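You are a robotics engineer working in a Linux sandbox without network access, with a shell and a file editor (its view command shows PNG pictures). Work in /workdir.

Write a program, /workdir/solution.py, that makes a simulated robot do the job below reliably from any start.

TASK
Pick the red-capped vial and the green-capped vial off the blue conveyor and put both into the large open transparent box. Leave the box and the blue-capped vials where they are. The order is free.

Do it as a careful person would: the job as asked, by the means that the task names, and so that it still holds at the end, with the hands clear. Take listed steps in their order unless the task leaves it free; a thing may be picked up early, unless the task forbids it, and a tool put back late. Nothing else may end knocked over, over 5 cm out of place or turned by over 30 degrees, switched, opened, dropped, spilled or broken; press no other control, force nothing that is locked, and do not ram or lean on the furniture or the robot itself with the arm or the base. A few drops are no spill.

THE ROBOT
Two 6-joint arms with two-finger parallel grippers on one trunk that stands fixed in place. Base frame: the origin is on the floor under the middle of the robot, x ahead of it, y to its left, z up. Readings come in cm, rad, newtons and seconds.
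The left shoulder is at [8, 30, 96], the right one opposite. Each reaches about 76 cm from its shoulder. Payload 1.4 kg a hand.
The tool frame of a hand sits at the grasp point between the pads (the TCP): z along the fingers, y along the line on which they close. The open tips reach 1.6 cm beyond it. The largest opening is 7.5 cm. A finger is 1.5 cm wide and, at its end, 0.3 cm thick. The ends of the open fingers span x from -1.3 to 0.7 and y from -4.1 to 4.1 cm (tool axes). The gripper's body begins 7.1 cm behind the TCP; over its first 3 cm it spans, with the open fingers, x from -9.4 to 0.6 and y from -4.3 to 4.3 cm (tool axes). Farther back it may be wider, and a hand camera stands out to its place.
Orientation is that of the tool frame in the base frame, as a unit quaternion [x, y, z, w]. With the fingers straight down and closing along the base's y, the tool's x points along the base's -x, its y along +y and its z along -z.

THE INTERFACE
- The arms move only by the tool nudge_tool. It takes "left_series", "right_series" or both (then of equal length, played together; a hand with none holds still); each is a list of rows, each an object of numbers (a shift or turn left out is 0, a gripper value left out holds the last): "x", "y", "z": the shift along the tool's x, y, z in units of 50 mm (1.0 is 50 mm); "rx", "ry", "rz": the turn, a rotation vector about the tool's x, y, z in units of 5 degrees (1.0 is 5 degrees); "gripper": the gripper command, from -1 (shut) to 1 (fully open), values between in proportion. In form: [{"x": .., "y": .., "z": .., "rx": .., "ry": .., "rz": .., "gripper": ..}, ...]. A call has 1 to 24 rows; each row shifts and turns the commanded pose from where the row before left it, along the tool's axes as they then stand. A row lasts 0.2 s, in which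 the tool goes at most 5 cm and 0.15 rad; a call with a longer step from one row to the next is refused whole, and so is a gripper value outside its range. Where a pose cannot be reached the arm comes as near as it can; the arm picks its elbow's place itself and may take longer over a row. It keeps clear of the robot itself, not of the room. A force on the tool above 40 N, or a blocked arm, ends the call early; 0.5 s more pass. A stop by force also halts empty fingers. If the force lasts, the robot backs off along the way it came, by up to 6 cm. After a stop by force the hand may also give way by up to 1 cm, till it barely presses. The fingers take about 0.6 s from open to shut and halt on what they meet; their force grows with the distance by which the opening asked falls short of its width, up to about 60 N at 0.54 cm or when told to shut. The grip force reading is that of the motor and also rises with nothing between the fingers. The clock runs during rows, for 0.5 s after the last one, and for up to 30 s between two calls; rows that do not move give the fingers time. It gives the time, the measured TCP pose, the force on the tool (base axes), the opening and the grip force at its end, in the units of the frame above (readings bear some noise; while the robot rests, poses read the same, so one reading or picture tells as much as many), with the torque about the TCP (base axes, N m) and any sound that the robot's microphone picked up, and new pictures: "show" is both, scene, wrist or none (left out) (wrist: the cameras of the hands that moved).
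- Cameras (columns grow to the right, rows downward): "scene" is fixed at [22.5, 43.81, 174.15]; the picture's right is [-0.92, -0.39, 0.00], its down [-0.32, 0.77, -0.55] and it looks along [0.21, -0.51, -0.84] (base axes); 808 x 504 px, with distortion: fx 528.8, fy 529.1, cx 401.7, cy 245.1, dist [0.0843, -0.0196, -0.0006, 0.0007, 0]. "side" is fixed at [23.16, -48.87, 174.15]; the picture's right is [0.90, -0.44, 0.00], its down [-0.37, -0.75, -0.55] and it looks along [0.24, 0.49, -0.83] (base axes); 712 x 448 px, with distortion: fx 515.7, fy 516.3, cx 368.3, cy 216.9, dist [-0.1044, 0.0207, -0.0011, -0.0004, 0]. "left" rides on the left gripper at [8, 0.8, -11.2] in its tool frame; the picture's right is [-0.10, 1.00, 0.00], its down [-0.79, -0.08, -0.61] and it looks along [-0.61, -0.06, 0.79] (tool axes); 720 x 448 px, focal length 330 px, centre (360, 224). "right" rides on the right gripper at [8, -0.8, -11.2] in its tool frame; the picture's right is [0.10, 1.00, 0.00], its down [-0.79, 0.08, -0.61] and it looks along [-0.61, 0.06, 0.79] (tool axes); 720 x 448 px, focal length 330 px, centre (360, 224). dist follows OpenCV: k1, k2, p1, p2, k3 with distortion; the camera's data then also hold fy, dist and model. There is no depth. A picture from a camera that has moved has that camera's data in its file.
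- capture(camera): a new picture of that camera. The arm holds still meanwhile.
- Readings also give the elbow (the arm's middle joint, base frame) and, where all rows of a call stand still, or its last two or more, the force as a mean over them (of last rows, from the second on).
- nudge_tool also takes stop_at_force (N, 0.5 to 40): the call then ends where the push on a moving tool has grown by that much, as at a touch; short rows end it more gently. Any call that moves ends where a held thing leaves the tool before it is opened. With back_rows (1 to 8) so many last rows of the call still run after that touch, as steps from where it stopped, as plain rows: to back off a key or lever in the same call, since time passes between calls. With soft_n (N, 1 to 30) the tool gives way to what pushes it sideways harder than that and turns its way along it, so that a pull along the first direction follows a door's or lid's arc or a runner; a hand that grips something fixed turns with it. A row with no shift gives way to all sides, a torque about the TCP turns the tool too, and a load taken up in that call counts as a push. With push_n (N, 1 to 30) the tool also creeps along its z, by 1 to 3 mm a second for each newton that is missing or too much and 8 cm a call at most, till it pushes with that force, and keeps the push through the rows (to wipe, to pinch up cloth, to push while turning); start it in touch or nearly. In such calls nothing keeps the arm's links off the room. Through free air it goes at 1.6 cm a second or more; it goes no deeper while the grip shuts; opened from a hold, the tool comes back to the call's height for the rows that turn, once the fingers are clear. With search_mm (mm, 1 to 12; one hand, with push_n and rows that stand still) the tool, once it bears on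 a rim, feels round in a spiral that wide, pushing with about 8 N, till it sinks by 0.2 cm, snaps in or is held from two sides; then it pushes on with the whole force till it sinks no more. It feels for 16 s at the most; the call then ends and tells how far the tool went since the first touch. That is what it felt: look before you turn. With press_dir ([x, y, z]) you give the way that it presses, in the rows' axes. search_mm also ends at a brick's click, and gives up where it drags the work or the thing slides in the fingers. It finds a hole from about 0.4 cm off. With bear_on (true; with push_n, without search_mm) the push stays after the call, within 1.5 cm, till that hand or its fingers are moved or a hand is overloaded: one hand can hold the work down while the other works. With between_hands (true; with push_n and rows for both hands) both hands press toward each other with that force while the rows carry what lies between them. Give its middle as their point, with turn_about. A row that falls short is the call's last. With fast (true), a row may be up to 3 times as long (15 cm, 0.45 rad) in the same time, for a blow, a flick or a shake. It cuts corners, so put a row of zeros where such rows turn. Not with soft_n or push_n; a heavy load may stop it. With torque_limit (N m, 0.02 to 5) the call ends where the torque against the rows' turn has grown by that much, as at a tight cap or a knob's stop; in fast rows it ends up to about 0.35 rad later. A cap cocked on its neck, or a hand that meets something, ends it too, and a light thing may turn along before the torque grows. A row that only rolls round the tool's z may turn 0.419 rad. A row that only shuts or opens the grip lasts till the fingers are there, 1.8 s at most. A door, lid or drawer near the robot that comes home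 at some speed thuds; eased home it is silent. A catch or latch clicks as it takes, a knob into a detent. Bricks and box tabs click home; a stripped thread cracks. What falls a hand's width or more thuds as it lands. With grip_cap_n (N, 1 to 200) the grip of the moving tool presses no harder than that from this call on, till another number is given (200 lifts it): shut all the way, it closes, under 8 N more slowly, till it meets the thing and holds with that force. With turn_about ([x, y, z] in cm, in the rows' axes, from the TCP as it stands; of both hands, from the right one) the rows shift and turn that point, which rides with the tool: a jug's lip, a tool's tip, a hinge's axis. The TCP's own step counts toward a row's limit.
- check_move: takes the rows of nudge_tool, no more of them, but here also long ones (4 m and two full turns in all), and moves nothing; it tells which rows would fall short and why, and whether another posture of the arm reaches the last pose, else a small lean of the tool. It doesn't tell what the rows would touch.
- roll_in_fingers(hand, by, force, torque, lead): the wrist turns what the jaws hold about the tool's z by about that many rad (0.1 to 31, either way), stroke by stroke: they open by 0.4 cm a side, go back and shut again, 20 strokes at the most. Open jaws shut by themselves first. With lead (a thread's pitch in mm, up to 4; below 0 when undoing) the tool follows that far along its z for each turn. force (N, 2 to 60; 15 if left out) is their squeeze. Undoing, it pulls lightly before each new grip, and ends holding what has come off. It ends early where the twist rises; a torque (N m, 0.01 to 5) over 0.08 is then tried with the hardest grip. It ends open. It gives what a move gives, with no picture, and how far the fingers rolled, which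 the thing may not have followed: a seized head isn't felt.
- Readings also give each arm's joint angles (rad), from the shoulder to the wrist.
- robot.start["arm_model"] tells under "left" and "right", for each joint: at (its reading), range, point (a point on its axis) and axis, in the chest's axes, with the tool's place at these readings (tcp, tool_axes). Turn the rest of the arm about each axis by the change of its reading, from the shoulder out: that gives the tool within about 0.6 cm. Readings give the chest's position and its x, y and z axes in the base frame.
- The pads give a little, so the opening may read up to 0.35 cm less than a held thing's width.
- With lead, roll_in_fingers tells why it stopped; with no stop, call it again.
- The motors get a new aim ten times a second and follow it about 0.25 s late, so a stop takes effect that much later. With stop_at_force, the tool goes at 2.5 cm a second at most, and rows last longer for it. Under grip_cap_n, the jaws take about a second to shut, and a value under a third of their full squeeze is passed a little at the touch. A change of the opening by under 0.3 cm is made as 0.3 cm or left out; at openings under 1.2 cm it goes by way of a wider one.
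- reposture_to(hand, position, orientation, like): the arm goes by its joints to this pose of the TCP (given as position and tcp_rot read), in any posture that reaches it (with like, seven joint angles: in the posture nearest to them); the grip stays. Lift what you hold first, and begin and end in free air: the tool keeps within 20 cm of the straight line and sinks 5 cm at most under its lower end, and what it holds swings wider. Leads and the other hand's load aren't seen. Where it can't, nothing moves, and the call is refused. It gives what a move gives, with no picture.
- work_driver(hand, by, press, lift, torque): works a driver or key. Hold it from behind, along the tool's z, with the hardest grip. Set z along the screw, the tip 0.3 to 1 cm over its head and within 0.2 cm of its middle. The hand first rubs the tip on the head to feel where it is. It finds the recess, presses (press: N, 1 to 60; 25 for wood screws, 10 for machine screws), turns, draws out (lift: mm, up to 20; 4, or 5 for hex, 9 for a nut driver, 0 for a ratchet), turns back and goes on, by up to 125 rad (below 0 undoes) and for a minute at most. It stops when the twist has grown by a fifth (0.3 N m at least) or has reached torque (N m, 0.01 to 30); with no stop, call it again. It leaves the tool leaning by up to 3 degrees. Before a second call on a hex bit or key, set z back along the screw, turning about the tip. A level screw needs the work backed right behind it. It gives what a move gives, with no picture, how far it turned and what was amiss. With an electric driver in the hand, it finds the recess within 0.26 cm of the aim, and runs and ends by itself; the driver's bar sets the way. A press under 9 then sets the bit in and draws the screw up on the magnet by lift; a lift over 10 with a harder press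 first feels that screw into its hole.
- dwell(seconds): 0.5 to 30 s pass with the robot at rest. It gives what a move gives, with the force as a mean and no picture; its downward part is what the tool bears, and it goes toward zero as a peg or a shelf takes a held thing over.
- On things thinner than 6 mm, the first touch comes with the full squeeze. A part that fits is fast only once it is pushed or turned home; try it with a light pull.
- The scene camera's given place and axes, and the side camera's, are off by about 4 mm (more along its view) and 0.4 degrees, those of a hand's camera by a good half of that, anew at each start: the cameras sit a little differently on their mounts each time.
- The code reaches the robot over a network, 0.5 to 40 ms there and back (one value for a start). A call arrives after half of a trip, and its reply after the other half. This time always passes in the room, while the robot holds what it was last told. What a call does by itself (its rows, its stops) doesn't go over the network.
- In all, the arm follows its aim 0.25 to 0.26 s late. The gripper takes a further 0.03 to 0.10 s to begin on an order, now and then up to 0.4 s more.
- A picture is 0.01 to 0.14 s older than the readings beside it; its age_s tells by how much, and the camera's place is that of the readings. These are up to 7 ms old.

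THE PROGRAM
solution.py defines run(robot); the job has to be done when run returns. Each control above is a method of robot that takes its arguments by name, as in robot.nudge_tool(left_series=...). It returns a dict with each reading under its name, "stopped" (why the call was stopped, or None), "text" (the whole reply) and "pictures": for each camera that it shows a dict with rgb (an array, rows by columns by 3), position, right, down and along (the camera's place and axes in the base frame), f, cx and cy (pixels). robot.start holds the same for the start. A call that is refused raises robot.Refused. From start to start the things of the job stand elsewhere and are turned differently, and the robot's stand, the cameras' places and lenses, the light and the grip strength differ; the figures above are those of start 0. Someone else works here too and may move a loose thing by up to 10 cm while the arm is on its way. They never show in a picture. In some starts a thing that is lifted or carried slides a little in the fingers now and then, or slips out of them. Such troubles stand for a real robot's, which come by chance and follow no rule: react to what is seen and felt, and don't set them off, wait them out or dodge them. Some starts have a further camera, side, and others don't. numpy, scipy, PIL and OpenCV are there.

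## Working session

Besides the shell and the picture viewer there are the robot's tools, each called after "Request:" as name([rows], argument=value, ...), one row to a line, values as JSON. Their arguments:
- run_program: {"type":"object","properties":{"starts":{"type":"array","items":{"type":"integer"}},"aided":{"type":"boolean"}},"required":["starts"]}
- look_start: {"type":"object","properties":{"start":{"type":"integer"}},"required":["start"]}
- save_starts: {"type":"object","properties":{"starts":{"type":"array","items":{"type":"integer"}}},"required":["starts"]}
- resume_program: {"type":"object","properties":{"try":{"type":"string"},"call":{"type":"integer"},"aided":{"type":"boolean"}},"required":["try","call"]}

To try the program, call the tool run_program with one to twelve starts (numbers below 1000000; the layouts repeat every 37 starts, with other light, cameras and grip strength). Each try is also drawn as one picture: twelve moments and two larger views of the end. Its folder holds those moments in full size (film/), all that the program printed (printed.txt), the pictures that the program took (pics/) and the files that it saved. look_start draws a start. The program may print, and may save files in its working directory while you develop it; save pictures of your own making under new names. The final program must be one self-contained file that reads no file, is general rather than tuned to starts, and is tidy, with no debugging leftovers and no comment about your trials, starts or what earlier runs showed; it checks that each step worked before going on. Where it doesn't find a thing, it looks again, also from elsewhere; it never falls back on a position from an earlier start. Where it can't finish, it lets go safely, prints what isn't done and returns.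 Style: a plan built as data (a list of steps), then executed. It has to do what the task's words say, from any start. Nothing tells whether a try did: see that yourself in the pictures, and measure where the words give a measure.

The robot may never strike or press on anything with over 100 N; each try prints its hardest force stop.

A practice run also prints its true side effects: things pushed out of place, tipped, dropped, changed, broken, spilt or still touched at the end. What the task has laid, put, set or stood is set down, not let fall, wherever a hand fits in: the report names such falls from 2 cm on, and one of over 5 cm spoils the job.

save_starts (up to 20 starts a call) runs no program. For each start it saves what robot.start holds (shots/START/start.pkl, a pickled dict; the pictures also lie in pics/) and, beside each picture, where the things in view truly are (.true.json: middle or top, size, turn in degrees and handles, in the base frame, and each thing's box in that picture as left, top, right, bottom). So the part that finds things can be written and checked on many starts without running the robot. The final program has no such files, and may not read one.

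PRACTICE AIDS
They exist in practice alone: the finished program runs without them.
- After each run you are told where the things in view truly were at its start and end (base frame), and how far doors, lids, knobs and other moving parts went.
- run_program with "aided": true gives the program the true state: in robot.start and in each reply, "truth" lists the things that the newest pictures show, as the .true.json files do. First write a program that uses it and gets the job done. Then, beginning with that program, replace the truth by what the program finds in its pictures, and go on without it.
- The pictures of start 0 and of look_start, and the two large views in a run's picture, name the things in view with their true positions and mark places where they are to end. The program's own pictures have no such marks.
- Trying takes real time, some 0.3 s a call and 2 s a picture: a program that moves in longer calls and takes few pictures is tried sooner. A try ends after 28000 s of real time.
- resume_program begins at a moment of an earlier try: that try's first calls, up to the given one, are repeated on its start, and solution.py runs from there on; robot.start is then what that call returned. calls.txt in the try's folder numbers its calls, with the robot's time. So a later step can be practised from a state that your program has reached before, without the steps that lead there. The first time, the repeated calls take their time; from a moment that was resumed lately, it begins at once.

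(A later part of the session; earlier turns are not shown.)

Request:
run_program(starts=[16,17,19,20,21,22,23,28,32,36], aided=true)

```text
start 16: the program ran to its end; ended at 177 s after 135 calls; force stops 0; side effects: none; picture: runs/008_start16/film.png
truly, at the start (base frame, cm): red-capped vial middle [47.9, -1.3, 91.4], turned -72.0 degrees; transparent box top [62.5, -6.4, 89.8], turned 128.0 degrees; green-capped vial middle [68.6, -16.3, 91.2], turned 45.0 degrees; blue-capped vial middle [60.2, 15.3, 91.4], turned -10.0 degrees; blue-capped vial middle [64.3, 18.1, 91.4], turned -109.0 degrees; blue-capped vial middle [64.0, 13.5, 91.4], turned 130.0 degrees; blue-capped vial middle [67.1, 16.2, 91.4], turned -13.0 degrees; flip-off cap middle [68.6, -16.3, 93.1], turned 45.0 degrees; blue-capped vial middle [65.3, 10.2, 91.4], turned 64.0 degrees; transparent box middle [62.5, -6.4, 92.3], turned 128.0 degrees; blue-capped vial middle [69.8, 14.4, 91.4], turned 179.0 degrees; blue-capped vial middle [68.2, 8.0, 91.4], turned -64.0 degrees; blue-capped vial middle [71.2, 11.3, 91.4], turned -147.0 degrees; box of nitrile gloves middle [57.3, -64.3, 89.3], turned 45.0 degrees; blue-capped vial middle [67.3, 2.3, 91.4], turned -149.0 degrees; blue-capped vial middle [71.6, 5.6, 91.4], turned 78.0 degrees
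truly, at the end (base frame, cm): red-capped vial middle [65.8, -8.6, 91.8], turned -84.0 degrees; transparent box top [62.5, -6.4, 89.8], turned 128.0 degrees; green-capped vial middle [64.0, -4.8, 91.6], turned 20.0 degrees; blue-capped vial middle [60.2, 15.3, 91.4], turned -10.0 degrees; blue-capped vial middle [64.3, 18.1, 91.4], turned -109.0 degrees; blue-capped vial middle [64.0, 13.5, 91.4], turned 130.0 degrees; blue-capped vial middle [67.1, 16.2, 91.4], turned -13.0 degrees; blue-capped vial middle [65.3, 10.2, 91.4], turned 64.0 degrees; transparent box middle [62.5, -6.4, 92.3], turned 128.0 degrees; blue-capped vial middle [69.8, 14.4, 91.4], turned 179.0 degrees; flip-off cap middle [64.0, -4.8, 93.5], turned 20.0 degrees; blue-capped vial middle [68.2, 8.0, 91.4], turned -64.0 degrees; blue-capped vial middle [71.2, 11.3, 91.4], turned -147.0 degrees; blue-capped vial middle [67.3, 2.3, 91.4], turned -149.0 degrees; box of nitrile gloves middle [57.3, -64.3, 89.3], turned 45.0 degrees; blue-capped vial middle [71.6, 5.6, 91.4], turned 78.0 degrees
Both vials are in the box.

start 17: the program ran to its end; ended at 161 s after 129 calls; force stops 0; side effects: none; picture: runs/008_start17/film.png
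truly, at the start (base frame, cm): red-capped vial middle [49.8, 11.3, 91.4], turned -24.0 degrees; transparent box top [56.1, 0.3, 89.8], turned 133.0 degrees; green-capped vial middle [65.1, -12.7, 91.2], turned 45.0 degrees; blue-capped vial middle [56.7, 18.8, 91.4], turned -10.0 degrees; blue-capped vial middle [60.8, 21.7, 91.4], turned -109.0 degrees; blue-capped vial middle [60.5, 17.1, 91.4], turned 130.0 degrees; blue-capped vial middle [63.6, 19.8, 91.4], turned -13.0 degrees; blue-capped vial middle [61.8, 13.8, 91.4], turned 64.0 degrees; blue-capped vial middle [66.3, 17.9, 91.4], turned 179.0 degrees; flip-off cap middle [65.1, -12.7, 93.1], turned 45.0 degrees; blue-capped vial middle [64.7, 11.6, 91.4], turned -64.0 degrees; blue-capped vial middle [67.7, 14.8, 91.4], turned -147.0 degrees; box of nitrile gloves middle [53.7, -60.8, 89.3], turned 45.0 degrees; transparent box middle [56.1, 0.3, 92.3], turned 133.0 degrees; blue-capped vial middle [63.8, 5.9, 91.4], turned -149.0 degrees; blue-capped vial middle [68.1, 9.1, 91.4], turned 78.0 degrees
truly, at the end (base frame, cm): red-capped vial middle [55.2, 2.6, 91.8], turned -32.0 degrees; transparent box top [56.1, 0.3, 89.8], turned 133.0 degrees; green-capped vial middle [59.0, -1.0, 91.6], turned 60.0 degrees; blue-capped vial middle [56.7, 18.8, 91.4], turned -10.0 degrees; blue-capped vial middle [60.8, 21.7, 91.4], turned -109.0 degrees; blue-capped vial middle [60.5, 17.1, 91.4], turned 130.0 degrees; blue-capped vial middle [63.6, 19.8, 91.4], turned -13.0 degrees; blue-capped vial middle [61.8, 13.8, 91.4], turned 64.0 degrees; blue-capped vial middle [66.3, 17.9, 91.4], turned 179.0 degrees; blue-capped vial middle [64.7, 11.6, 91.4], turned -64.0 degrees; blue-capped vial middle [67.7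, 14.8, 91.4], turned -147.0 degrees; flip-off cap middle [59.0, -1.0, 93.5], turned 60.0 degrees; transparent box middle [56.1, 0.3, 92.3], turned 133.0 degrees; blue-capped vial middle [63.8, 5.9, 91.4], turned -149.0 degrees; blue-capped vial middle [68.1, 9.1, 91.4], turned 78.0 degrees; blue-capped vial middle [70.4, 11.7, 91.4], turned -127.0 degrees
Both vials are in the box.

start 19: the program ran to its end; ended at 159 s after 128 calls; force stops 0; side effects: none; picture: runs/008_start19/film.png
truly, at the start (base frame, cm): red-capped vial middle [45.9, 5.9, 91.4], turned -129.0 degrees; transparent box top [61.9, -5.7, 89.8], turned 140.0 degrees; green-capped vial middle [68.6, -16.3, 91.2], turned 45.0 degrees; blue-capped vial middle [60.2, 15.3, 91.4], turned -10.0 degrees; blue-capped vial middle [64.3, 18.1, 91.4], turned -109.0 degrees; blue-capped vial middle [64.0, 13.5, 91.4], turned 130.0 degrees; blue-capped vial middle [67.1, 16.2, 91.4], turned -13.0 degrees; blue-capped vial middle [65.3, 10.2, 91.4], turned 64.0 degrees; flip-off cap middle [68.6, -16.3, 93.1], turned 45.0 degrees; transparent box middle [61.9, -5.7, 92.3], turned 140.0 degrees; blue-capped vial middle [69.8, 14.4, 91.4], turned 179.0 degrees; blue-capped vial middle [68.2, 8.0, 91.4], turned -64.0 degrees; blue-capped vial middle [71.2, 11.3, 91.4], turned -147.0 degrees; box of nitrile gloves middle [57.3, -64.3, 89.3], turned 45.0 degrees; blue-capped vial middle [67.3, 2.3, 91.4], turned -149.0 degrees; blue-capped vial middle [71.6, 5.6, 91.4], turned 78.0 degrees
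truly, at the end (base frame, cm): red-capped vial middle [59.6, -3.1, 91.8], turned -112.0 degrees; transparent box top [61.9, -5.7, 89.8], turned 140.0 degrees; green-capped vial middle [63.8, -4.4, 91.6], turned 38.0 degrees; blue-capped vial middle [60.2, 15.3, 91.4], turned -10.0 degrees; blue-capped vial middle [64.3, 18.1, 91.4], turned -109.0 degrees; blue-capped vial middle [64.0, 13.5, 91.4], turned 130.0 degrees; blue-capped vial middle [67.1, 16.2, 91.4], turned -13.0 degrees; blue-capped vial middle [65.3, 10.2, 91.4], turned 64.0 degrees; transparent box middle [61.9, -5.7, 92.3], turned 140.0 degrees; blue-capped vial middle [69.8, 14.4, 91.4], turned 179.0 degrees; flip-off cap middle [63.8, -4.4, 93.5], turned 38.0 degrees; blue-capped vial middle [68.2, 8.0, 91.4], turned -64.0 degrees; blue-capped vial middle [71.2, 11.3, 91.4], turned -147.0 degrees; blue-capped vial middle [67.3, 2.3, 91.4], turned -149.0 degrees; blue-capped vial middle [71.6, 5.6, 91.4], turned 78.0 degrees; blue-capped vial middle [73.9, 8.1, 91.4], turned -127.0 degrees
Both vials are in the box.

start 20: the program ran to its end; ended at 178 s after 144 calls; force stops 0; side effects: none; picture: runs/008_start20/film.png
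truly, at the start (base frame, cm): red-capped vial middle [43.4, 11.3, 91.4], turned 25.0 degrees; transparent box top [55.4, -6.4, 89.8], turned -54.0 degrees; green-capped vial middle [61.5, -16.3, 91.2], turned 45.0 degrees; blue-capped vial middle [53.1, 15.3, 91.4], turned -10.0 degrees; blue-capped vial middle [57.3, 18.1, 91.4], turned -109.0 degrees; blue-capped vial middle [56.9, 13.5, 91.4], turned 130.0 degrees; blue-capped vial middle [60.1, 16.2, 91.4], turned -13.0 degrees; flip-off cap middle [61.5, -16.3, 93.1], turned 45.0 degrees; blue-capped vial middle [58.2, 10.2, 91.4], turned 64.0 degrees; blue-capped vial middle [62.8, 14.4, 91.4], turned 179.0 degrees; transparent box middle [55.4, -6.4, 92.3], turned -54.0 degrees; blue-capped vial middle [61.2, 8.0, 91.4], turned -64.0 degrees; blue-capped vial middle [64.1, 11.3, 91.4], turned -147.0 degrees; blue-capped vial middle [60.3, 2.3, 91.4], turned -149.0 degrees; blue-capped vial middle [66.8, 8.1, 91.4], turned -127.0 degrees; blue-capped vial middle [64.5, 5.6, 91.4], turned 78.0 degrees
truly, at the end (base frame, cm): red-capped vial middle [53.9, -3.9, 91.8], turned 3.0 degrees; transparent box top [55.4, -6.4, 89.8], turned -54.0 degrees; green-capped vial middle [57.5, -5.8, 91.6], turned 30.0 degrees; blue-capped vial middle [53.1, 15.3, 91.4], turned -10.0 degrees; blue-capped vial middle [57.3, 18.1, 91.4], turned -109.0 degrees; blue-capped vial middle [56.9, 13.5, 91.4], turned 130.0 degrees; blue-capped vial middle [60.1, 16.2, 91.4], turned -13.0 degrees; blue-capped vial middle [58.2, 10.2, 91.4], turned 64.0 degrees; blue-capped vial middle [62.8, 14.4, 91.4], turned 179.0 degrees; transparent box middle [55.4, -6.4, 92.3], turned -54.0 degrees; blue-capped vial middle [61.2, 8.0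, 91.4], turned -64.0 degrees; blue-capped vial middle [64.1, 11.3, 91.4], turned -147.0 degrees; flip-off cap middle [57.5, -5.8, 93.5], turned 30.0 degrees; blue-capped vial middle [60.3, 2.3, 91.4], turned -149.0 degrees; blue-capped vial middle [64.5, 5.6, 91.4], turned 78.0 degrees; blue-capped vial middle [66.8, 8.1, 91.4], turned -127.0 degrees
Both vials are in the box.

start 21: the program ran to its end; ended at 155 s after 126 calls; force stops 0; side effects: none; picture: runs/008_start21/film.png
truly, at the start (base frame, cm): red-capped vial middle [56.4, 3.7, 91.4], turned 101.0 degrees; transparent box top [65.0, -11.2, 89.8], turned -38.0 degrees; green-capped vial middle [72.1, -19.8, 91.2], turned 45.0 degrees; blue-capped vial middle [63.7, 11.7, 91.4], turned -10.0 degrees; transparent box middle [65.0, -11.2, 92.3], turned -38.0 degrees; blue-capped vial middle [67.9, 14.6, 91.4], turned -109.0 degrees; flip-off cap middle [72.1, -19.8, 93.1], turned 45.0 degrees; blue-capped vial middle [67.5, 10.0, 91.4], turned 130.0 degrees; blue-capped vial middle [70.7, 12.7, 91.4], turned -13.0 degrees; blue-capped vial middle [68.8, 6.7, 91.4], turned 64.0 degrees; blue-capped vial middle [73.4, 10.8, 91.4], turned 179.0 degrees; blue-capped vial middle [71.8, 4.5, 91.4], turned -64.0 degrees; blue-capped vial middle [74.8, 7.8, 91.4], turned -147.0 degrees; blue-capped vial middle [70.9, -1.2, 91.4], turned -149.0 degrees; blue-capped vial middle [73.9, -3.1, 91.4], turned -36.0 degrees; box of nitrile gloves middle [60.8, -67.9, 89.3], turned 45.0 degrees
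truly, at the end (base frame, cm): red-capped vial middle [65.5, -8.6, 91.8], turned 92.0 degrees; transparent box top [65.0, -11.1, 89.8], turned -38.0 degrees; green-capped vial middle [67.0, -11.9, 91.6], turned 92.0 degrees; blue-capped vial middle [63.7, 11.7, 91.4], turned -10.0 degrees; transparent box middle [65.0, -11.1, 92.3], turned -38.0 degrees; blue-capped vial middle [67.9, 14.6, 91.4], turned -109.0 degrees; flip-off cap middle [67.0, -11.9, 93.5], turned 92.0 degrees; blue-capped vial middle [67.5, 10.0, 91.4], turned 130.0 degrees; blue-capped vial middle [70.7, 12.7, 91.4], turned -13.0 degrees; blue-capped vial middle [68.8, 6.7, 91.4], turned 64.0 degrees; blue-capped vial middle [73.4, 10.8, 91.4], turned 179.0 degrees; blue-capped vial middle [71.8, 4.5, 91.4], turned -64.0 degrees; blue-capped vial middle [74.8, 7.8, 91.4], turned -147.0 degrees; blue-capped vial middle [70.9, -1.2, 91.4], turned -149.0 degrees; blue-capped vial middle [73.9, -3.1, 91.4], turned -36.0 degrees; blue-capped vial middle [76.6, -5.5, 91.4], turned 105.0 degrees
Both vials are in the box.

start 22: the program ran to its end; ended at 148 s after 123 calls; force stops 0; side effects: none; picture: runs/008_start22/film.png
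truly, at the start (base frame, cm): red-capped vial middle [40.8, 33.7, 91.4], turned 172.0 degrees; transparent box top [51.0, 38.5, 89.8], turned 180.0 degrees; green-capped vial middle [65.0, 37.0, 91.2], turned 90.0 degrees; transparent box middle [51.0, 38.5, 92.3], turned 180.0 degrees; blue-capped vial middle [51.0, 49.2, 91.4], turned -104.0 degrees; flip-off cap middle [65.0, 37.0, 93.1], turned 90.0 degrees; blue-capped vial middle [36.8, 53.4, 91.4], turned 35.0 degrees; blue-capped vial middle [43.9, 53.4, 91.4], turned 109.0 degrees; blue-capped vial middle [54.5, 50.1, 91.4], turned 9.0 degrees; blue-capped vial middle [40.7, 54.8, 91.4], turned 175.0 degrees; blue-capped vial middle [47.6, 53.9, 91.4], turned -19.0 degrees; blue-capped vial middle [58.1, 50.3, 91.4], turned 150.0 degrees; blue-capped vial middle [51.7, 54.6, 91.4], turned 123.0 degrees; blue-capped vial middle [54.2, 54.6, 91.4], turned -82.0 degrees; blue-capped vial middle [61.7, 49.9, 91.4], turned -146.0 degrees; blue-capped vial middle [37.7, 58.3, 91.4], turned -64.0 degrees
truly, at the end (base frame, cm): red-capped vial middle [54.6, 39.1, 91.8], turned 178.0 degrees; transparent box top [51.0, 38.7, 89.8], turned 179.0 degrees; green-capped vial middle [49.6, 40.0, 91.6], turned 93.0 degrees; flip-off cap middle [49.6, 40.0, 93.5], turned 93.0 degrees; transparent box middle [51.0, 38.7, 92.3], turned 179.0 degrees; blue-capped vial middle [51.0, 49.2, 91.4], turned -104.0 degrees; blue-capped vial middle [36.8, 53.4, 91.4], turned 35.0 degrees; blue-capped vial middle [43.9, 53.4, 91.4], turned 109.0 degrees; blue-capped vial middle [54.5, 50.1, 91.4], turned 9.0 degrees; blue-capped vial middle [40.7, 54.8, 91.4], turned 175.0 degrees; blue-capped vial middle [47.6, 53.9,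 91.4], turned -19.0 degrees; blue-capped vial middle [58.1, 50.3, 91.4], turned 150.0 degrees; blue-capped vial middle [51.7, 54.6, 91.4], turned 123.0 degrees; blue-capped vial middle [54.2, 54.6, 91.4], turned -82.0 degrees; blue-capped vial middle [61.7, 49.9, 91.4], turned -146.0 degrees; blue-capped vial middle [37.7, 58.3, 91.4], turned -64.0 degrees
Both vials are in the box.

start 23: the program ran to its end; ended at 168 s after 128 calls; force stops 0; side effects: none; picture: runs/008_start23/film.png
truly, at the start (base frame, cm): red-capped vial middle [49.9, 3.9, 91.4], turned -45.0 degrees; transparent box top [58.7, -3.3, 89.8], turned -43.0 degrees; green-capped vial middle [65.1, -12.7, 91.2], turned 45.0 degrees; blue-capped vial middle [56.7, 18.8, 91.4], turned -10.0 degrees; blue-capped vial middle [60.8, 21.7, 91.4], turned -109.0 degrees; blue-capped vial middle [60.5, 17.1, 91.4], turned 130.0 degrees; blue-capped vial middle [63.6, 19.8, 91.4], turned -13.0 degrees; blue-capped vial middle [61.8, 13.8, 91.4], turned 64.0 degrees; blue-capped vial middle [66.3, 17.9, 91.4], turned 179.0 degrees; flip-off cap middle [65.1, -12.7, 93.1], turned 45.0 degrees; blue-capped vial middle [64.7, 11.6, 91.4], turned -64.0 degrees; blue-capped vial middle [67.7, 14.8, 91.4], turned -147.0 degrees; transparent box middle [58.7, -3.3, 92.3], turned -43.0 degrees; box of nitrile gloves middle [53.7, -60.8, 89.3], turned 45.0 degrees; blue-capped vial middle [63.8, 5.9, 91.4], turned -149.0 degrees; blue-capped vial middle [68.1, 9.1, 91.4], turned 78.0 degrees
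truly, at the end (base frame, cm): red-capped vial middle [58.6, -2.0, 91.8], turned -44.0 degrees; transparent box top [58.7, -3.3, 89.8], turned -43.0 degrees; green-capped vial middle [61.7, -4.5, 91.6], turned 22.0 degrees; blue-capped vial middle [56.7, 18.8, 91.4], turned -10.0 degrees; blue-capped vial middle [60.8, 21.7, 91.4], turned -109.0 degrees; blue-capped vial middle [60.5, 17.1, 91.4], turned 130.0 degrees; blue-capped vial middle [63.6, 19.8, 91.4], turned -13.0 degrees; blue-capped vial middle [61.8, 13.8, 91.4], turned 64.0 degrees; blue-capped vial middle [66.3, 17.9, 91.4], turned 179.0 degrees; blue-capped vial middle [64.7, 11.6, 91.4], turned -64.0 degrees; transparent box middle [58.7, -3.3, 92.3], turned -43.0 degrees; blue-capped vial middle [67.7, 14.8, 91.4], turned -147.0 degrees; flip-off cap middle [61.7, -4.5, 93.5], turned 22.0 degrees; blue-capped vial middle [63.8, 5.9, 91.4], turned -149.0 degrees; blue-capped vial middle [68.1, 9.1, 91.4], turned 78.0 degrees; box of nitrile gloves middle [53.7, -60.8, 89.3], turned 45.0 degrees
Both vials are in the box.

start 28: the program ran to its end; ended at 369 s after 244 calls; force stops 0; side effects: wrong vial was dropped, not set down; red-capped vial was let fall 10 cm into its place; picture: runs/008_start28/film.png
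truly, at the start (base frame, cm): red-capped vial middle [57.3, 11.3, 91.4], turned -81.0 degrees; transparent box top [60.8, -6.4, 89.8], turned -38.0 degrees; green-capped vial middle [68.6, -16.3, 91.2], turned 45.0 degrees; blue-capped vial middle [60.2, 15.3, 91.4], turned -10.0 degrees; blue-capped vial middle [64.3, 18.1, 91.4], turned -109.0 degrees; blue-capped vial middle [64.0, 13.5, 91.4], turned 130.0 degrees; blue-capped vial middle [67.1, 16.2, 91.4], turned -13.0 degrees; transparent box middle [60.8, -6.4, 92.3], turned -38.0 degrees; flip-off cap middle [68.6, -16.3, 93.1], turned 45.0 degrees; blue-capped vial middle [65.3, 10.2, 91.4], turned 64.0 degrees; blue-capped vial middle [69.8, 14.4, 91.4], turned 179.0 degrees; blue-capped vial middle [68.2, 8.0, 91.4], turned -64.0 degrees; blue-capped vial middle [71.2, 11.3, 91.4], turned -147.0 degrees; box of nitrile gloves middle [57.3, -64.3, 89.3], turned 45.0 degrees; blue-capped vial middle [67.3, 2.3, 91.4], turned -149.0 degrees; blue-capped vial middle [71.6, 5.6, 91.4], turned 78.0 degrees
truly, at the end (base frame, cm): red-capped vial middle [48.8, 1.3, 90.3], turned -109.0 degrees; transparent box top [60.8, -6.4, 89.8], turned -38.0 degrees; green-capped vial middle [64.7, -6.4, 91.6], turned 37.0 degrees; blue-capped vial middle [60.2, 15.3, 91.4], turned -10.0 degrees; blue-capped vial middle [64.3, 18.1, 91.4], turned -109.0 degrees; blue-capped vial middle [64.0, 13.5, 91.4], turned 130.0 degrees; blue-capped vial middle [67.1, 16.2, 91.4], turned -13.0 degrees; transparent box middle [60.8, -6.4, 92.3], turned -38.0 degrees; blue-capped vial middle [65.3, 10.2, 91.4], turned 64.0 degrees; flip-off cap middle [64.7, -6.4, 93.5], turned 37.0 degrees; blue-capped vial middle [69.8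, 14.4, 91.4], turned 179.0 degrees; blue-capped vial middle [68.2, 8.0, 91.4], turned -64.0 degrees; blue-capped vial middle [71.2, 11.3, 91.4], turned -147.0 degrees; box of nitrile gloves middle [57.3, -64.3, 89.3], turned 45.0 degrees; blue-capped vial middle [67.3, 2.3, 91.4], turned -149.0 degrees; blue-capped vial middle [71.6, 5.6, 91.4], turned 78.0 degrees
Setback: the box did not keep its place.
Setback: the fingers did not close on the red vial.
Setback: the fingers did not close on the red vial.
Not done: red vial not put into the box.

start 32: the program ran to its end; ended at 160 s after 121 calls; force stops 0; side effects: none; picture: runs/008_start32/film.png
truly, at the start (base frame, cm): red-capped vial middle [60.7, 3.2, 91.4], turned -113.0 degrees; transparent box top [63.3, -8.8, 89.8], turned 135.0 degrees; green-capped vial middle [72.1, -19.8, 91.2], turned 45.0 degrees; blue-capped vial middle [63.7, 11.7, 91.4], turned -10.0 degrees; transparent box middle [63.3, -8.8, 92.3], turned 135.0 degrees; blue-capped vial middle [67.9, 14.6, 91.4], turned -109.0 degrees; flip-off cap middle [72.1, -19.8, 93.1], turned 45.0 degrees; blue-capped vial middle [67.5, 10.0, 91.4], turned 130.0 degrees; blue-capped vial middle [70.7, 12.7, 91.4], turned -13.0 degrees; blue-capped vial middle [68.8, 6.7, 91.4], turned 64.0 degrees; blue-capped vial middle [73.4, 10.8, 91.4], turned 179.0 degrees; blue-capped vial middle [71.8, 4.5, 91.4], turned -64.0 degrees; blue-capped vial middle [74.8, 7.8, 91.4], turned -147.0 degrees; blue-capped vial middle [70.9, -1.2, 91.4], turned -149.0 degrees; box of nitrile gloves middle [60.8, -67.9, 89.3], turned 45.0 degrees; blue-capped vial middle [73.9, -3.1, 91.4], turned -36.0 degrees
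truly, at the end (base frame, cm): red-capped vial middle [62.1, -7.9, 91.8], turned -98.0 degrees; transparent box top [63.3, -8.8, 89.8], turned 135.0 degrees; green-capped vial middle [66.4, -9.3, 91.6], turned 42.0 degrees; blue-capped vial middle [63.7, 11.7, 91.4], turned -10.0 degrees; transparent box middle [63.3, -8.8, 92.3], turned 135.0 degrees; blue-capped vial middle [67.9, 14.6, 91.4], turned -109.0 degrees; flip-off cap middle [66.4, -9.3, 93.5], turned 42.0 degrees; blue-capped vial middle [67.5, 10.0, 91.4], turned 130.0 degrees; blue-capped vial middle [70.7, 12.7, 91.4], turned -13.0 degrees; blue-capped vial middle [68.8, 6.7, 91.4], turned 64.0 degrees; blue-capped vial middle [73.4, 10.8, 91.4], turned 179.0 degrees; blue-capped vial middle [71.8, 4.5, 91.4], turned -64.0 degrees; blue-capped vial middle [74.8, 7.8, 91.4], turned -147.0 degrees; blue-capped vial middle [70.9, -1.2, 91.4], turned -149.0 degrees; blue-capped vial middle [73.9, -3.1, 91.4], turned -36.0 degrees; box of nitrile gloves middle [60.8, -67.9, 89.3], turned 45.0 degrees
Both vials are in the box.

start 36: the program ran to its end; ended at 173 s after 133 calls; force stops 0; side effects: none; picture: runs/008_start36/film.png
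truly, at the start (base frame, cm): red-capped vial middle [50.8, 5.7, 91.4], turned 7.0 degrees; transparent box top [63.3, -1.8, 89.8], turned 135.0 degrees; green-capped vial middle [72.1, -12.7, 91.2], turned 45.0 degrees; blue-capped vial middle [63.7, 18.8, 91.4], turned -10.0 degrees; blue-capped vial middle [67.9, 21.7, 91.4], turned -109.0 degrees; blue-capped vial middle [67.5, 17.1, 91.4], turned 130.0 degrees; blue-capped vial middle [70.7, 19.8, 91.4], turned -13.0 degrees; blue-capped vial middle [68.8, 13.8, 91.4], turned 64.0 degrees; blue-capped vial middle [73.4, 17.9, 91.4], turned 179.0 degrees; transparent box middle [63.3, -1.8, 92.3], turned 135.0 degrees; flip-off cap middle [72.1, -12.7, 93.1], turned 45.0 degrees; blue-capped vial middle [71.8, 11.6, 91.4], turned -64.0 degrees; box of nitrile gloves middle [60.8, -60.8, 89.3], turned 45.0 degrees; blue-capped vial middle [74.8, 14.8, 91.4], turned -147.0 degrees; blue-capped vial middle [70.9, 5.9, 91.4], turned -149.0 degrees; blue-capped vial middle [75.2, 9.1, 91.4], turned 78.0 degrees
truly, at the end (base frame, cm): red-capped vial middle [63.7, -0.7, 91.8], turned 7.0 degrees; transparent box top [63.3, -1.8, 89.8], turned 135.0 degrees; green-capped vial middle [67.2, -3.0, 91.6], turned 51.0 degrees; blue-capped vial middle [63.7, 18.8, 91.4], turned -10.0 degrees; blue-capped vial middle [67.9, 21.7, 91.4], turned -109.0 degrees; blue-capped vial middle [67.5, 17.1, 91.4], turned 130.0 degrees; blue-capped vial middle [70.7, 19.8, 91.4], turned -13.0 degrees; blue-capped vial middle [68.8, 13.8, 91.4], turned 64.0 degrees; blue-capped vial middle [73.4, 17.9, 91.4], turned 179.0 degrees; transparent box middle [63.3, -1.8, 92.3], turned 135.0 degrees; blue-capped vial middle [71.8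, 11.6, 91.4], turned -64.0 degrees; flip-off cap middle [67.2, -3.0, 93.5], turned 51.0 degrees; box of nitrile gloves middle [60.8, -60.8, 89.3], turned 45.0 degrees; blue-capped vial middle [74.8, 14.8, 91.4], turned -147.0 degrees; blue-capped vial middle [70.9, 5.9, 91.4], turned -149.0 degrees; blue-capped vial middle [75.2, 9.1, 91.4], turned 78.0 degrees
Both vials are in the box.
```

```bash
cd /workdir && grep -n "" runs/008_start28/trace.txt | cut -c1-220 | sed -n '1,400p' | grep -v "vial green" | awk 'NR>=1' | sed -n '1,175p'
```

```text
1:SURVEY #0
2:   box True [60.59 -6.39] 141.5 scores [0.27, 0.64] d [-0.21  0.01] -0.5 4.4s
3:   vial red [57.2  11.18 93.04]  seen 1/2 true [57.3, 11.3, 91.4] tilt 0 d [-0.1  -0.12]
5:ORDER [('right', 'green'), ('left', 'red')] 3.8s
6:APPROACH #2 right green
7:   look #7 r at [ 56.29 -19.07 101.29] n=22 shift [-0.14  0.07 -0.02] twist [-0.72 -1.27 -2.19] sd [0.08 0.07 0.09] w 7.51 F [-5.6, -2.2, -2.1] 0.6s
8:   box True [60.58 -6.4 ] 141.5 scores [0.26, 0.12, 0.77] d [-0.22  0.  ] -0.5 0.2s
9:   vial red [57.2  11.18 93.04]  seen 1/3 true [57.3, 11.3, 91.4] tilt 0 d [-0.1  -0.12]
11:   look #13 r at [ 67.56 -16.41  99.85] n=24 shift [-0.49  0.14  0.14] twist [-0.25 -1.21 -3.04] sd [0.04 0.06 0.06] w 2.89 F [-8.3, -0.2, -2.9] 0.8s
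12:   box False [60.58 -6.4 ] 141.5 scores [0.25, 0.24, 0.23] d [-0.22  0.  ] -0.5 6.4s
13:   vial red [57.21 11.18 93.04]  seen 1/3 true [57.3, 11.3, 91.4] tilt 0 d [-0.09 -0.12]
15:   look #19 r at [ 50.25 -11.07 100.15] n=13 shift [-0.02  0.26 -0.23] twist [-0.82 -1.23 -2.24] sd [0.14 0.14 0.13] w 2.89 F [2.3, 0.3, 2.4] 0.4s
16:   box True [60.57 -6.4 ] 141.8 scores [0.26, 0.41, 0.74] d [-0.23  0.  ] -0.2 0.2s
17:   vial red [57.18 11.16 93.  ]  seen 1/3 true [57.3, 11.3, 91.4] tilt 0 d [-0.12 -0.14]
19:   look #24 r at [ 66.95 -16.88  99.99] n=22 shift [-0.5   0.06  0.16] twist [-0.29 -1.18 -2.93] sd [0.05 0.06 0.06] w 2.89 F [-5.7, 0.1, -1.3] 0.8s
20:   box True [60.57 -6.4 ] 141.4 scores [0.23, 0.24, 0.37] d [-0.23 -0.  ] -0.6 0.2s
21:   vial red [57.31 11.15 92.93]  seen 1/3 true [57.3, 11.3, 91.4] tilt 0 d [ 0.01 -0.15]
23:  stance [ 67.99 -16.59  92.61] h42 t52 l0 o2.9 room 0.87 c 1.01
24:DESCEND #24 right green
25:   look #31 r at [ 68.2  -16.59  97.08] n=13 shift [-0.5  -0.05 -0.01] twist [-0.03 -1.27 -2.75] sd [0.05 0.07 0.08] w 2.89 F [4.3, 0.3, 1.4] 0.7s
27:   look #34 r at [ 67.77 -16.58  95.94] n=15 shift [-0.48 -0.04 -0.04] twist [ 0.15 -1.4  -2.65] sd [0.04 0.06 0.06] w 2.89 F [0.4, -0.9, -0.3] 0.6s
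29:   look #37 r at [ 67.57 -16.63  94.35] n=13 shift [-0.45 -0.02 -0.03] twist [ 0.09 -1.35 -2.5 ] sd [0.05 0.05 0.05] w 2.89 F [-0.1, -0.8, 0.6] 0.5s
31:   settle #40 ok [0.11 0.03 0.24] z [ 1.32  0.63 -0.24]
32:   look #41 r at [ 67.41 -16.63  92.46] n=11 shift [-0.52  0.04  0.05] twist [-0.05 -1.37 -2.59] sd [0.05 0.06 0.06] w 2.89 F [-1.5, -1.0, 0.5] 0.5s
34:   settle #41 ok [ 0.1  -0.07  0.14] z [-0.14]
35:GRIP #41 right green
36:LIFT #42 right green
37:   look #45 r at [ 67.33 -16.56  93.76] n=8 shift [-0.55  0.11  0.06] twist [ 0.18 -1.26 -2.56] sd [0.06 0.08 0.06] w 1.43 F [-3.9, -1.1, -2.0] 0.6s
38:   hold [-0.59 -0.    0.08] [-0.79  0.   -0.62] foot [ 67.65 -16.28  90.63] [90.8, 94.2] 0 gf 15.5
39:   look #48 r at [ 67.43 -16.32  99.74] n=21 shift [-0.52  0.16  0.05] twist [-0.18 -1.17 -3.02] sd [0.04 0.06 0.06] w 1.43 F [-2.0, 0.5, -1.0] 0.6s
40:   hold [-0.58 -0.    0.09] [-0.79  0.   -0.62] foot [ 67.97 -15.8   96.66] [96.8, 100.3] 6 gf 15.4
41:CARRY #48 right green
42:   look #52 r at [ 64.48  -7.64 100.62] n=27 shift [-0.22  0.02 -0.04] twist [-0.26 -1.1  -2.77] sd [0.04 0.05 0.05] w 1.43 F [5.1, 0.7, 1.6] 0.6s
43:   hold [-0.6   0.    0.07] [-0.79  0.   -0.62] foot [64.89 -7.32 97.52] [97.7, 101.1] 1 gf 14.9
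44:   look #55 r at [ 64.47  -7.65 100.61] n=25 shift [-0.22  0.01 -0.05] twist [-0.27 -1.14 -2.76] sd [0.03 0.04 0.04] w 1.43 F [5.0, 1.1, 2.2] 0.5s
45:   box True [60.74 -6.53] 141.3 scores [0.3, 0.38, 0.19] d [-0.06 -0.13] -0.7 0.3s
46:   vial red [57.21 11.17 92.99]  seen 1/3 true [57.3, 11.3, 91.4] tilt 0 d [-0.09 -0.13]
47:LOWER #55 right green
48:   look #57 r at [63.63 -6.86 97.68] n=16 shift [-0.2   0.03 -0.06] twist [-0.16 -1.   -2.76] sd [0.04 0.05 0.04] w 1.43 F [7.8, 2.3, 0.7] 0.3s
49:   hold [-0.59  0.    0.08] [-0.79  0.   -0.62] foot [63.93 -6.63 94.56] [94.7, 98.1] 1 gf 15.4
50:   look #60 r at [63.69 -6.74 96.14] n=7 shift [-0.22  0.03 -0.07] twist [-0.4  -0.93 -2.8 ] sd [0.06 0.06 0.05] w 1.43 F [7.5, 2.5, 0.7] 0.4s
51:   hold [-0.6   0.    0.08] [-0.79  0.   -0.62] foot [64.02 -6.49 93.02] [93.2, 96.6] 0 gf 16.0
52:   look #62 r at [63.53 -6.69 94.61] n=1 shift [-0.23  0.03 -0.08] twist [-0.37 -0.84 -2.95] sd [0.08 0.08 0.07] w 1.43 F [7.8, 2.1, 0.4] 0.2s
53:   hold [-0.59  0.    0.08] [-0.79  0.   -0.62] foot [63.88 -6.46 91.48] [91.6, 95.0] 1 gf 14.9
54:   settle #67 ok [-0.1   0.11 -0.05] z [1.04 0.92 0.85 0.42 0.05]
55:  stance [63.59 -6.78 92.96] h35 t52 l0 o2.8 room 1.25 c -0.10
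56:RELEASE #67 right green
57:   look #79 r at [ 53.25 -10.99 100.23] n=16 shift [-0.05  0.14 -0.3 ] twist [-0.93 -1.23 -2.24] sd [0.08 0.1  0.11] w 2.83 F [-2.8, -1.1, -2.8] 0.7s
58:   box True [60.53 -6.44] 141.5 scores [0.18, 0.36, 0.77] d [-0.27 -0.04] -0.5 0.3s
59:   vial red [57.18 11.15 92.99]  seen 1/3 true [57.3, 11.3, 91.4] tilt 0 d [-0.12 -0.15]
61:APPROACH #79 left red
62:   look #86 l at [50.69  0.3  99.89] n=18 shift [ 0.18  0.04 -0.68] twist [-1.89  2.1   0.86] sd [0.08 0.05 0.07] w 7.51 F [2.2, -2.2, 2.2] 1.0s
63:   box True [60.73 -6.5 ] 141.6 scores [0.01, 0.2, 0.68] d [-0.07 -0.1 ] -0.4 0.4s
64:   vial red [57.12 11.13 93.05]  seen 1/3 true [57.3, 11.3, 91.4] tilt 0 d [-0.18 -0.17]
66:   look #91 l at [56.65 10.89 98.83] n=12 shift [ 0.09 -0.28 -0.72] twist [-1.49  2.1   0.88] sd [0.08 0.05 0.06] w 3.81 F [5.4, -2.9, 2.1] 0.7s
67:   box True [60.69 -6.54] 141.0 scores [0.21, 0.21, 0.76] d [-0.11 -0.14] -1.0 0.4s
68:   vial red [57.15 11.16 93.05]  seen 1/3 true [57.3, 11.3, 91.4] tilt 0 d [-0.15 -0.14]
70:  stance [56.76 11.26 92.81] h-20 t44 l0 o3.8 room 1.57 c 0.00
71:DESCEND #91 left red
72:   look #96 l at [56.9  11.28 97.83] n=10 shift [ 0.12 -0.27 -0.7 ] twist [-1.47  2.13  0.77] sd [0.07 0.04 0.05] w 3.81 F [3.1, -0.9, 0.8] 0.8s
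73:   vial red [57.12 11.16 93.06]  seen 1/1 true [57.3, 11.3, 91.4] tilt 0 d [-0.18 -0.14]
74:   look #100 l at [56.81 11.28 95.9 ] n=8 shift [ 0.12 -0.21 -0.67] twist [-1.58  2.19  0.69] sd [0.07 0.04 0.05] w 3.81 F [2.7, -0.5, 1.5] 0.5s
75:   vial red [57.08 11.14 93.07]  seen 1/1 true [57.3, 11.3, 91.4] tilt 0 d [-0.22 -0.16]
76:   look #104 l at [56.62 11.25 94.69] n=9 shift [ 0.08 -0.2  -0.55] twist [-1.86  2.26  0.32] sd [0.07 0.04 0.04] w 3.81 F [-0.2, -0.5, 1.9] 1.0s
77:   vial red [57.06 11.07 93.1 ]  seen 1/1 true [57.3, 11.3, 91.4] tilt 0 d [-0.24 -0.23]
78:   settle #107 ok [-0.12 -0.08 -0.24] z [0.98 0.54 0.24]
79:   look #108 l at [56.76 11.22 93.13] n=5 shift [ 0.04 -0.18 -0.53] twist [-1.97  2.37  0.3 ] sd [0.08 0.05 0.05] w 3.81 F [-1.1, 0.4, 1.6] 0.4s
80:   vial red [57.05 11.04 93.04]  seen 1/1 true [57.3, 11.3, 91.4] tilt 0 d [-0.25 -0.26]
81:   settle #108 ok [-0.07 -0.11 -0.32] z [0.32]
82:GRIP #108 left red
83:LIFT #109 left red
84:   look #113 l at [56.56 11.25 94.09] n=3 shift [ 0.02 -0.19 -0.56] twist [-1.85  2.36  0.34] sd [0.08 0.05 0.06] w 1.43 F [-1.5, 1.0, -1.7] 0.3s
85:   hold [-0.24  0.    0.22] [-0.7   0.   -0.72] foot [56.8  11.16 90.56] [90.6, 94.4] 1 gf 15.1
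86:   look #115 l at [ 56.47  11.16 100.21] n=16 shift [ 0.05 -0.17 -0.64] twist [-1.88  2.05  0.64] sd [0.07 0.05 0.05] w 1.43 F [-1.9, 1.2, -2.9] 0.7s
87:   hold [-0.22  0.    0.25] [-0.7   0.   -0.72] foot [56.71 11.1  96.63] [96.7, 100.6] 4 gf 14.5
88:CARRY #115 left red
89:   look #120 l at [58.7  -4.5  99.81] n=16 shift [ 0.19 -0.1  -0.98] twist [-1.82  2.34  0.66] sd [0.1  0.06 0.06] w 1.43 F [5.4, -3.2, 2.0] 0.6s
90:   hold [-0.26  0.    0.21] [-0.7   0.   -0.72] foot [59.19 -4.81 96.34] [96.4, 100.3] 2 gf 14.5
91:   look #123 l at [58.7  -4.49 99.8 ] n=16 shift [ 0.2  -0.09 -0.98] twist [-1.76  2.27  0.61] sd [0.07 0.04 0.04] w 1.43 F [6.1, -3.4, 2.4] 0.5s
92:   box False [60.69 -6.54] 141.0 scores [0.06, 0.16, 0.44] d [-0.11 -0.14] -1.0 10.0s
94:   look #129 l at [ 50.8    0.06 103.2 ] n=23 shift [ 0.16  0.01 -0.88] twist [-1.93  2.16  0.91] sd [0.06 0.05 0.06] w 1.43 F [4.4, -3.0, 1.2] 0.8s
95:   box True [60.68 -6.45] 141.4 scores [0.12, 0.21, 0.58] d [-0.12 -0.05] -0.6 0.4s
97:   look #132 l at [ 58.26  -4.84 100.41] n=13 shift [ 0.12 -0.32 -0.99] twist [-1.51  2.39  0.85] sd [0.1  0.06 0.07] w 1.43 F [4.2, -2.8, 1.4] 0.8s
98:   hold [-0.26  0.    0.21] [-0.7   0.   -0.72] foot [58.76 -5.19 96.94] [97.1, 100.9] 2 gf 14.5
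99:   look #135 l at [ 58.23  -4.82 100.42] n=14 shift [ 0.07 -0.3  -0.99] twist [-1.44  2.29  0.87] sd [0.08 0.04 0.05] w 1.43 F [4.4, -2.8, 2.0] 0.8s
100:   box False [60.68 -6.45] 141.4 scores [0.1, 0.16, 0.43] d [-0.12 -0.05] -0.6 9.7s
102:   look #140 l at [ 50.75   0.27 103.52] n=27 shift [ 0.13 -0.1  -0.81] twist [-1.85  2.18  0.93] sd [0.06 0.05 0.06] w 1.43 F [-2.9, 1.5, -3.0] 0.7s
103:   box True [60.72 -6.45] 141.6 scores [0.12, 0.2, 0.59] d [-0.08 -0.05] -0.4 0.3s
105:   look #143 l at [ 58.37  -4.73 100.26] n=11 shift [ 0.11 -0.4  -0.94] twist [-1.61  2.74  0.8 ] sd [0.1  0.06 0.06] w 1.43 F [2.9, -3.5, 2.2] 0.6s
106:   hold [-0.25  0.    0.21] [-0.7   0.   -0.72] foot [58.88 -5.06 96.78] [96.9, 100.7] 2 gf 14.1
107:   look #146 l at [ 58.37  -4.71 100.23] n=14 shift [ 0.11 -0.39 -0.96] twist [-1.58  2.59  0.86] sd [0.08 0.04 0.05] w 1.43 F [3.5, -2.1, 1.7] 0.5s
108:   box False [60.72 -6.45] 141.6 scores [0.1, 0.16, 0.44] d [-0.08 -0.05] -0.4 7.3s
110:   look #151 l at [ 50.85   0.23 102.56] n=21 shift [ 0.06 -0.23 -0.77] twist [-1.85  2.24  1.  ] sd [0.07 0.05 0.07] w 1.43 F [-0.5, 0.2, -1.8] 0.6s
111:   box True [60.71 -6.5 ] 141.1 scores [0.12, 0.21, 0.61] d [-0.09 -0.1 ] -0.9 0.4s
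113:   look #154 l at [ 58.39  -4.69 100.85] n=14 shift [ 0.08 -0.33 -0.9 ] twist [-1.44  2.28  0.65] sd [0.1  0.06 0.07] w 1.43 F [1.1, -1.2, 1.4] 0.6s
114:   hold [-0.26  0.    0.2 ] [-0.7   0.   -0.72] foot [58.92 -5.07 97.39] [97.4, 101.3] 3 gf 14.8
115:   look #157 l at [ 58.41  -4.68 100.8 ] n=15 shift [ 0.1  -0.33 -0.94] twist [-1.48  2.23  0.72] sd [0.07 0.04 0.05] w 1.43 F [1.8, -1.4, 1.6] 0.6s
116:   box False [60.71 -6.5 ] 141.1 scores [0.09, 0.16, 0.41] d [-0.09 -0.1 ] -0.9 6.3s
118:   look #162 l at [ 50.98   0.26 102.75] n=21 shift [ 0.12 -0.1  -0.81] twist [-1.72  2.21  0.95] sd [0.07 0.06 0.07] w 1.43 F [6.0, -2.3, 3.2] 0.7s
119:   box True [60.71 -6.46] 141.2 scores [0.12, 0.2, 0.62] d [-0.09 -0.06] -0.8 0.3s
121:Setback: the box did not keep its place.
122:BACK_OFF #162
123:SURVEY #165
124:   box False [60.71 -6.46] 141.2 scores [0.26, 0.2] d [-0.09 -0.06] -0.8 5.8s
125:   vial red None None seen 0/2 
127:   look #171 l at [ 50.73   0.71 101.37] n=22 shift [ 0.2   0.05 -0.69] twist [-1.99  2.04  0.77] sd [0.08 0.04 0.06] w 2.83 F [-6.2, 4.2, -3.2] 0.6s
128:   box True [60.72 -6.48] 141.3 scores [0.1, 0.2, 0.58] d [-0.08 -0.08] -0.7 0.3s
129:   vial red [45.83  3.19 93.04]  seen 1/3 true [48.8, 1.3, 90.3] tilt 91 d [-2.97  1.89]
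131:ORDER [('right', 'red')] 5.5s
132:APPROACH #171 right red
133:   look #176 r at [ 49.95 -11.33 100.89] n=12 shift [ 0.1   0.12 -0.3 ] twist [-0.98 -1.32 -2.44] sd [0.15 0.12 0.16] w 2.83 F [-7.1, -3.4, -3.9] 0.7s
134:   box True [60.63 -6.44] 141.8 scores [0.23, 0.38, 0.73] d [-0.17 -0.04] -0.2 0.3s
135:   vial red [47.29  1.69 90.27] [-0.9   0.43  0.  ] seen 1/3 true [48.8, 1.3, 90.3] tilt 91 d [-0.03 -0.31]
137:   look #181 r at [49.95  0.17 99.78] n=21 shift [-0.03  0.41 -0.33] twist [ 0.15 -0.99 -2.31] sd [0.07 0.07 0.07] w 2.24 F [-0.3, -1.1, 0.8] 0.6s
138:   box True [60.67 -6.44] 141.4 scores [0.13, 0.6, 0.34] d [-0.13 -0.04] -0.6 0.3s
139:   vial red [47.19  1.74 90.32] [-0.94  0.33  0.  ] seen 1/3 true [48.8, 1.3, 90.3] tilt 91 d [-0.06 -0.11]
141:  stance [50.3  -0.   94.15] h75 t16 l-20 o2.3 room 2.22 c 1.68
142:DESCEND #181 right red
143:   look #186 r at [50.21  0.1  98.61] n=20 shift [-0.16  0.55 -0.34] twist [ 0.04 -1.06 -2.66] sd [0.06 0.06 0.06] w 2.24 F [-2.6, -2.0, -1.3] 0.6s
144:   vial red [47.18  1.74 90.3 ] [-0.94  0.33  0.  ] seen 1/1 true [48.8, 1.3, 90.3] tilt 91 d [-0.08 -0.11]
145:   look #191 r at [50.3  -0.12 96.52] n=18 shift [-0.15  0.45 -0.35] twist [ 0.07 -0.87 -2.49] sd [0.06 0.05 0.05] w 2.24 F [4.6, 3.7, 2.3] 0.7s
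146:   vial red [47.08  1.79 90.31] [-0.94  0.33  0.  ] seen 1/1 true [48.8, 1.3, 90.3] tilt 91 d [-0.17 -0.06]
147:   look #194 r at [50.2  -0.13 95.59] n=17 shift [-0.14  0.32 -0.34] twist [ 0.09 -0.81 -2.34] sd [0.06 0.05 0.05] w 2.24 F [4.3, 2.7, 2.1] 0.6s
148:   vial red [47.03  1.8  90.3 ] [-0.94  0.33  0.  ] seen 1/1 true [48.8, 1.3, 90.3] tilt 91 d [-0.22 -0.05]
149:   settle #197 ok [ 0.08 -0.01 -0.05] z [0.26 0.26 0.05]
150:   look #198 r at [50.05 -0.02 94.14] n=13 shift [-0.15  0.27 -0.38] twist [-0.01 -0.86 -2.33] sd [0.06 0.05 0.05] w 2.24 F [6.5, 3.9, 2.1] 0.6s
151:   vial red [47.01  1.81 90.3 ] [-0.94  0.33  0.  ] seen 1/1 true [48.8, 1.3, 90.3] tilt 91 d [-0.24 -0.04]
152:   settle #198 ok [ 0.1   0.03 -0.01] z [0.01]
153:GRIP #198 right red
154:Setback: the fingers did not close on the red vial.
155:BACK_OFF #199
156:SURVEY #203
157:   box False [60.67 -6.44] 141.4 scores [0.24, 0.23] d [-0.13 -0.04] -0.6 5.3s
158:   vial red [47.21  1.8  90.33] [-0.94  0.33  0.  ] seen 1/2 true [48.8, 1.3, 90.3] tilt 91 d [-0.05 -0.05]
160:   look #212 l at [ 51.08   0.31 100.47] n=24 shift [ 0.21 -0.07 -0.76] twist [-2.09  2.33  0.9 ] sd [0.08 0.04 0.06] w 2.83 F [-1.1, 1.5, -2.0] 0.7s
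161:   box True [60.75 -6.45] 141.3 scores [0.11, 0.22, 0.54] d [-0.05 -0.05] -0.7 0.4s
162:   vial red [47.32  1.84 90.31] [-0.9   0.43  0.  ] seen 1/3 true [48.8, 1.3, 90.3] tilt 91 d [ 0.   -0.16]
164:ORDER [('right', 'red')] 4.4s
165:APPROACH #212 right red
166:   look #219 r at [ 49.85 -11.65 100.79] n=12 shift [ 0.07  0.19 -0.37] twist [-0.91 -1.39 -2.35] sd [0.15 0.12 0.16] w 2.81 F [2.5, -0.9, 1.8] 0.7s
167:   box True [60.6  -6.42] 141.8 scores [0.23, 0.36, 0.7] d [-0.2  -0.02] -0.2 0.3s
168:   vial red [47.29  1.72 90.26] [-0.9   0.43  0.  ] seen 1/3 true [48.8, 1.3, 90.3] tilt 91 d [-0.03 -0.28]
170:   look #224 r at [ 50.05   0.23 100.18] n=21 shift [-0.05  0.4  -0.32] twist [ 0.12 -0.95 -2.35] sd [0.07 0.07 0.07] w 2.35 F [1.5, -0.6, 0.9] 0.5s
171:   box True [60.66 -6.45] 141.4 scores [0.1, 0.61, 0.34] d [-0.14 -0.05] -0.6 0.3s
172:   vial red [47.18  1.74 90.31] [-0.94  0.33  0.  ] seen 1/3 true [48.8, 1.3, 90.3] tilt 91 d [-0.07 -0.11]
174:  stance [50.3   0.03 94.14] h75 t16 l-20 o2.3 room 2.20 c 1.68
175:DESCEND #224 right red
176:   look #228 r at [50.21  0.31 98.56] n=20 shift [-0.15  0.59 -0.36] twist [ 0.06 -1.03 -2.6 ] sd [0.06 0.06 0.06] w 2.35 F [1.8, 1.1, 0.4] 0.5s
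177:   vial red [47.16  1.77 90.3 ] [-0.94  0.33  0.  ] seen 1/1 true [48.8, 1.3, 90.3] tilt 91 d [-0.09 -0.08]
178:   look #231 r at [50.21 -0.05 96.77] n=17 shift [-0.16  0.53 -0.36] twist [ 0.09 -0.84 -2.45] sd [0.06 0.06 0.05] w 2.35 F [4.1, 2.8, 1.6] 0.5s
179:   vial red [47.09  1.81 90.31] [-0.94  0.33  0.  ] seen 1/1 true [48.8, 1.3, 90.3] tilt 91 d [-0.16 -0.04]
180:   look #235 r at [50.41 -0.04 96.04] n=17 shift [-0.11  0.38 -0.35] twist [ 0.1  -0.78 -2.3 ] sd [0.06 0.06 0.05] w 2.35 F [1.1, 1.0, 0.1] 0.6s
181:   vial red [47.07  1.83 90.3 ] [-0.94  0.33  0.  ] seen 1/1 true [48.8, 1.3, 90.3] tilt 91 d [-0.19 -0.02]
182:   settle #236 ok [ 0.   -0.03 -0.21] z [0.21]
183:   look #237 r at [50.17  0.09 94.32] n=13 shift [-0.12  0.32 -0.37] twist [ 0.04 -0.78 -2.35] sd [0.06 0.05 0.05] w 2.35 F [7.6, 5.3, 1.9] 0.5s
184:   vial red [47.04  1.81 90.3 ] [-0.9   0.43  0.  ] seen 1/1 true [48.8, 1.3, 90.3] tilt 91 d [-0.28 -0.19]
185:   settle #237 ok [-0.01  0.02 -0.19] z [0.19]
186:GRIP #237 right red
187:Setback: the fingers did not close on the red vial.
188:BACK_OFF #238
189:Not done: red vial not put into the box.
```

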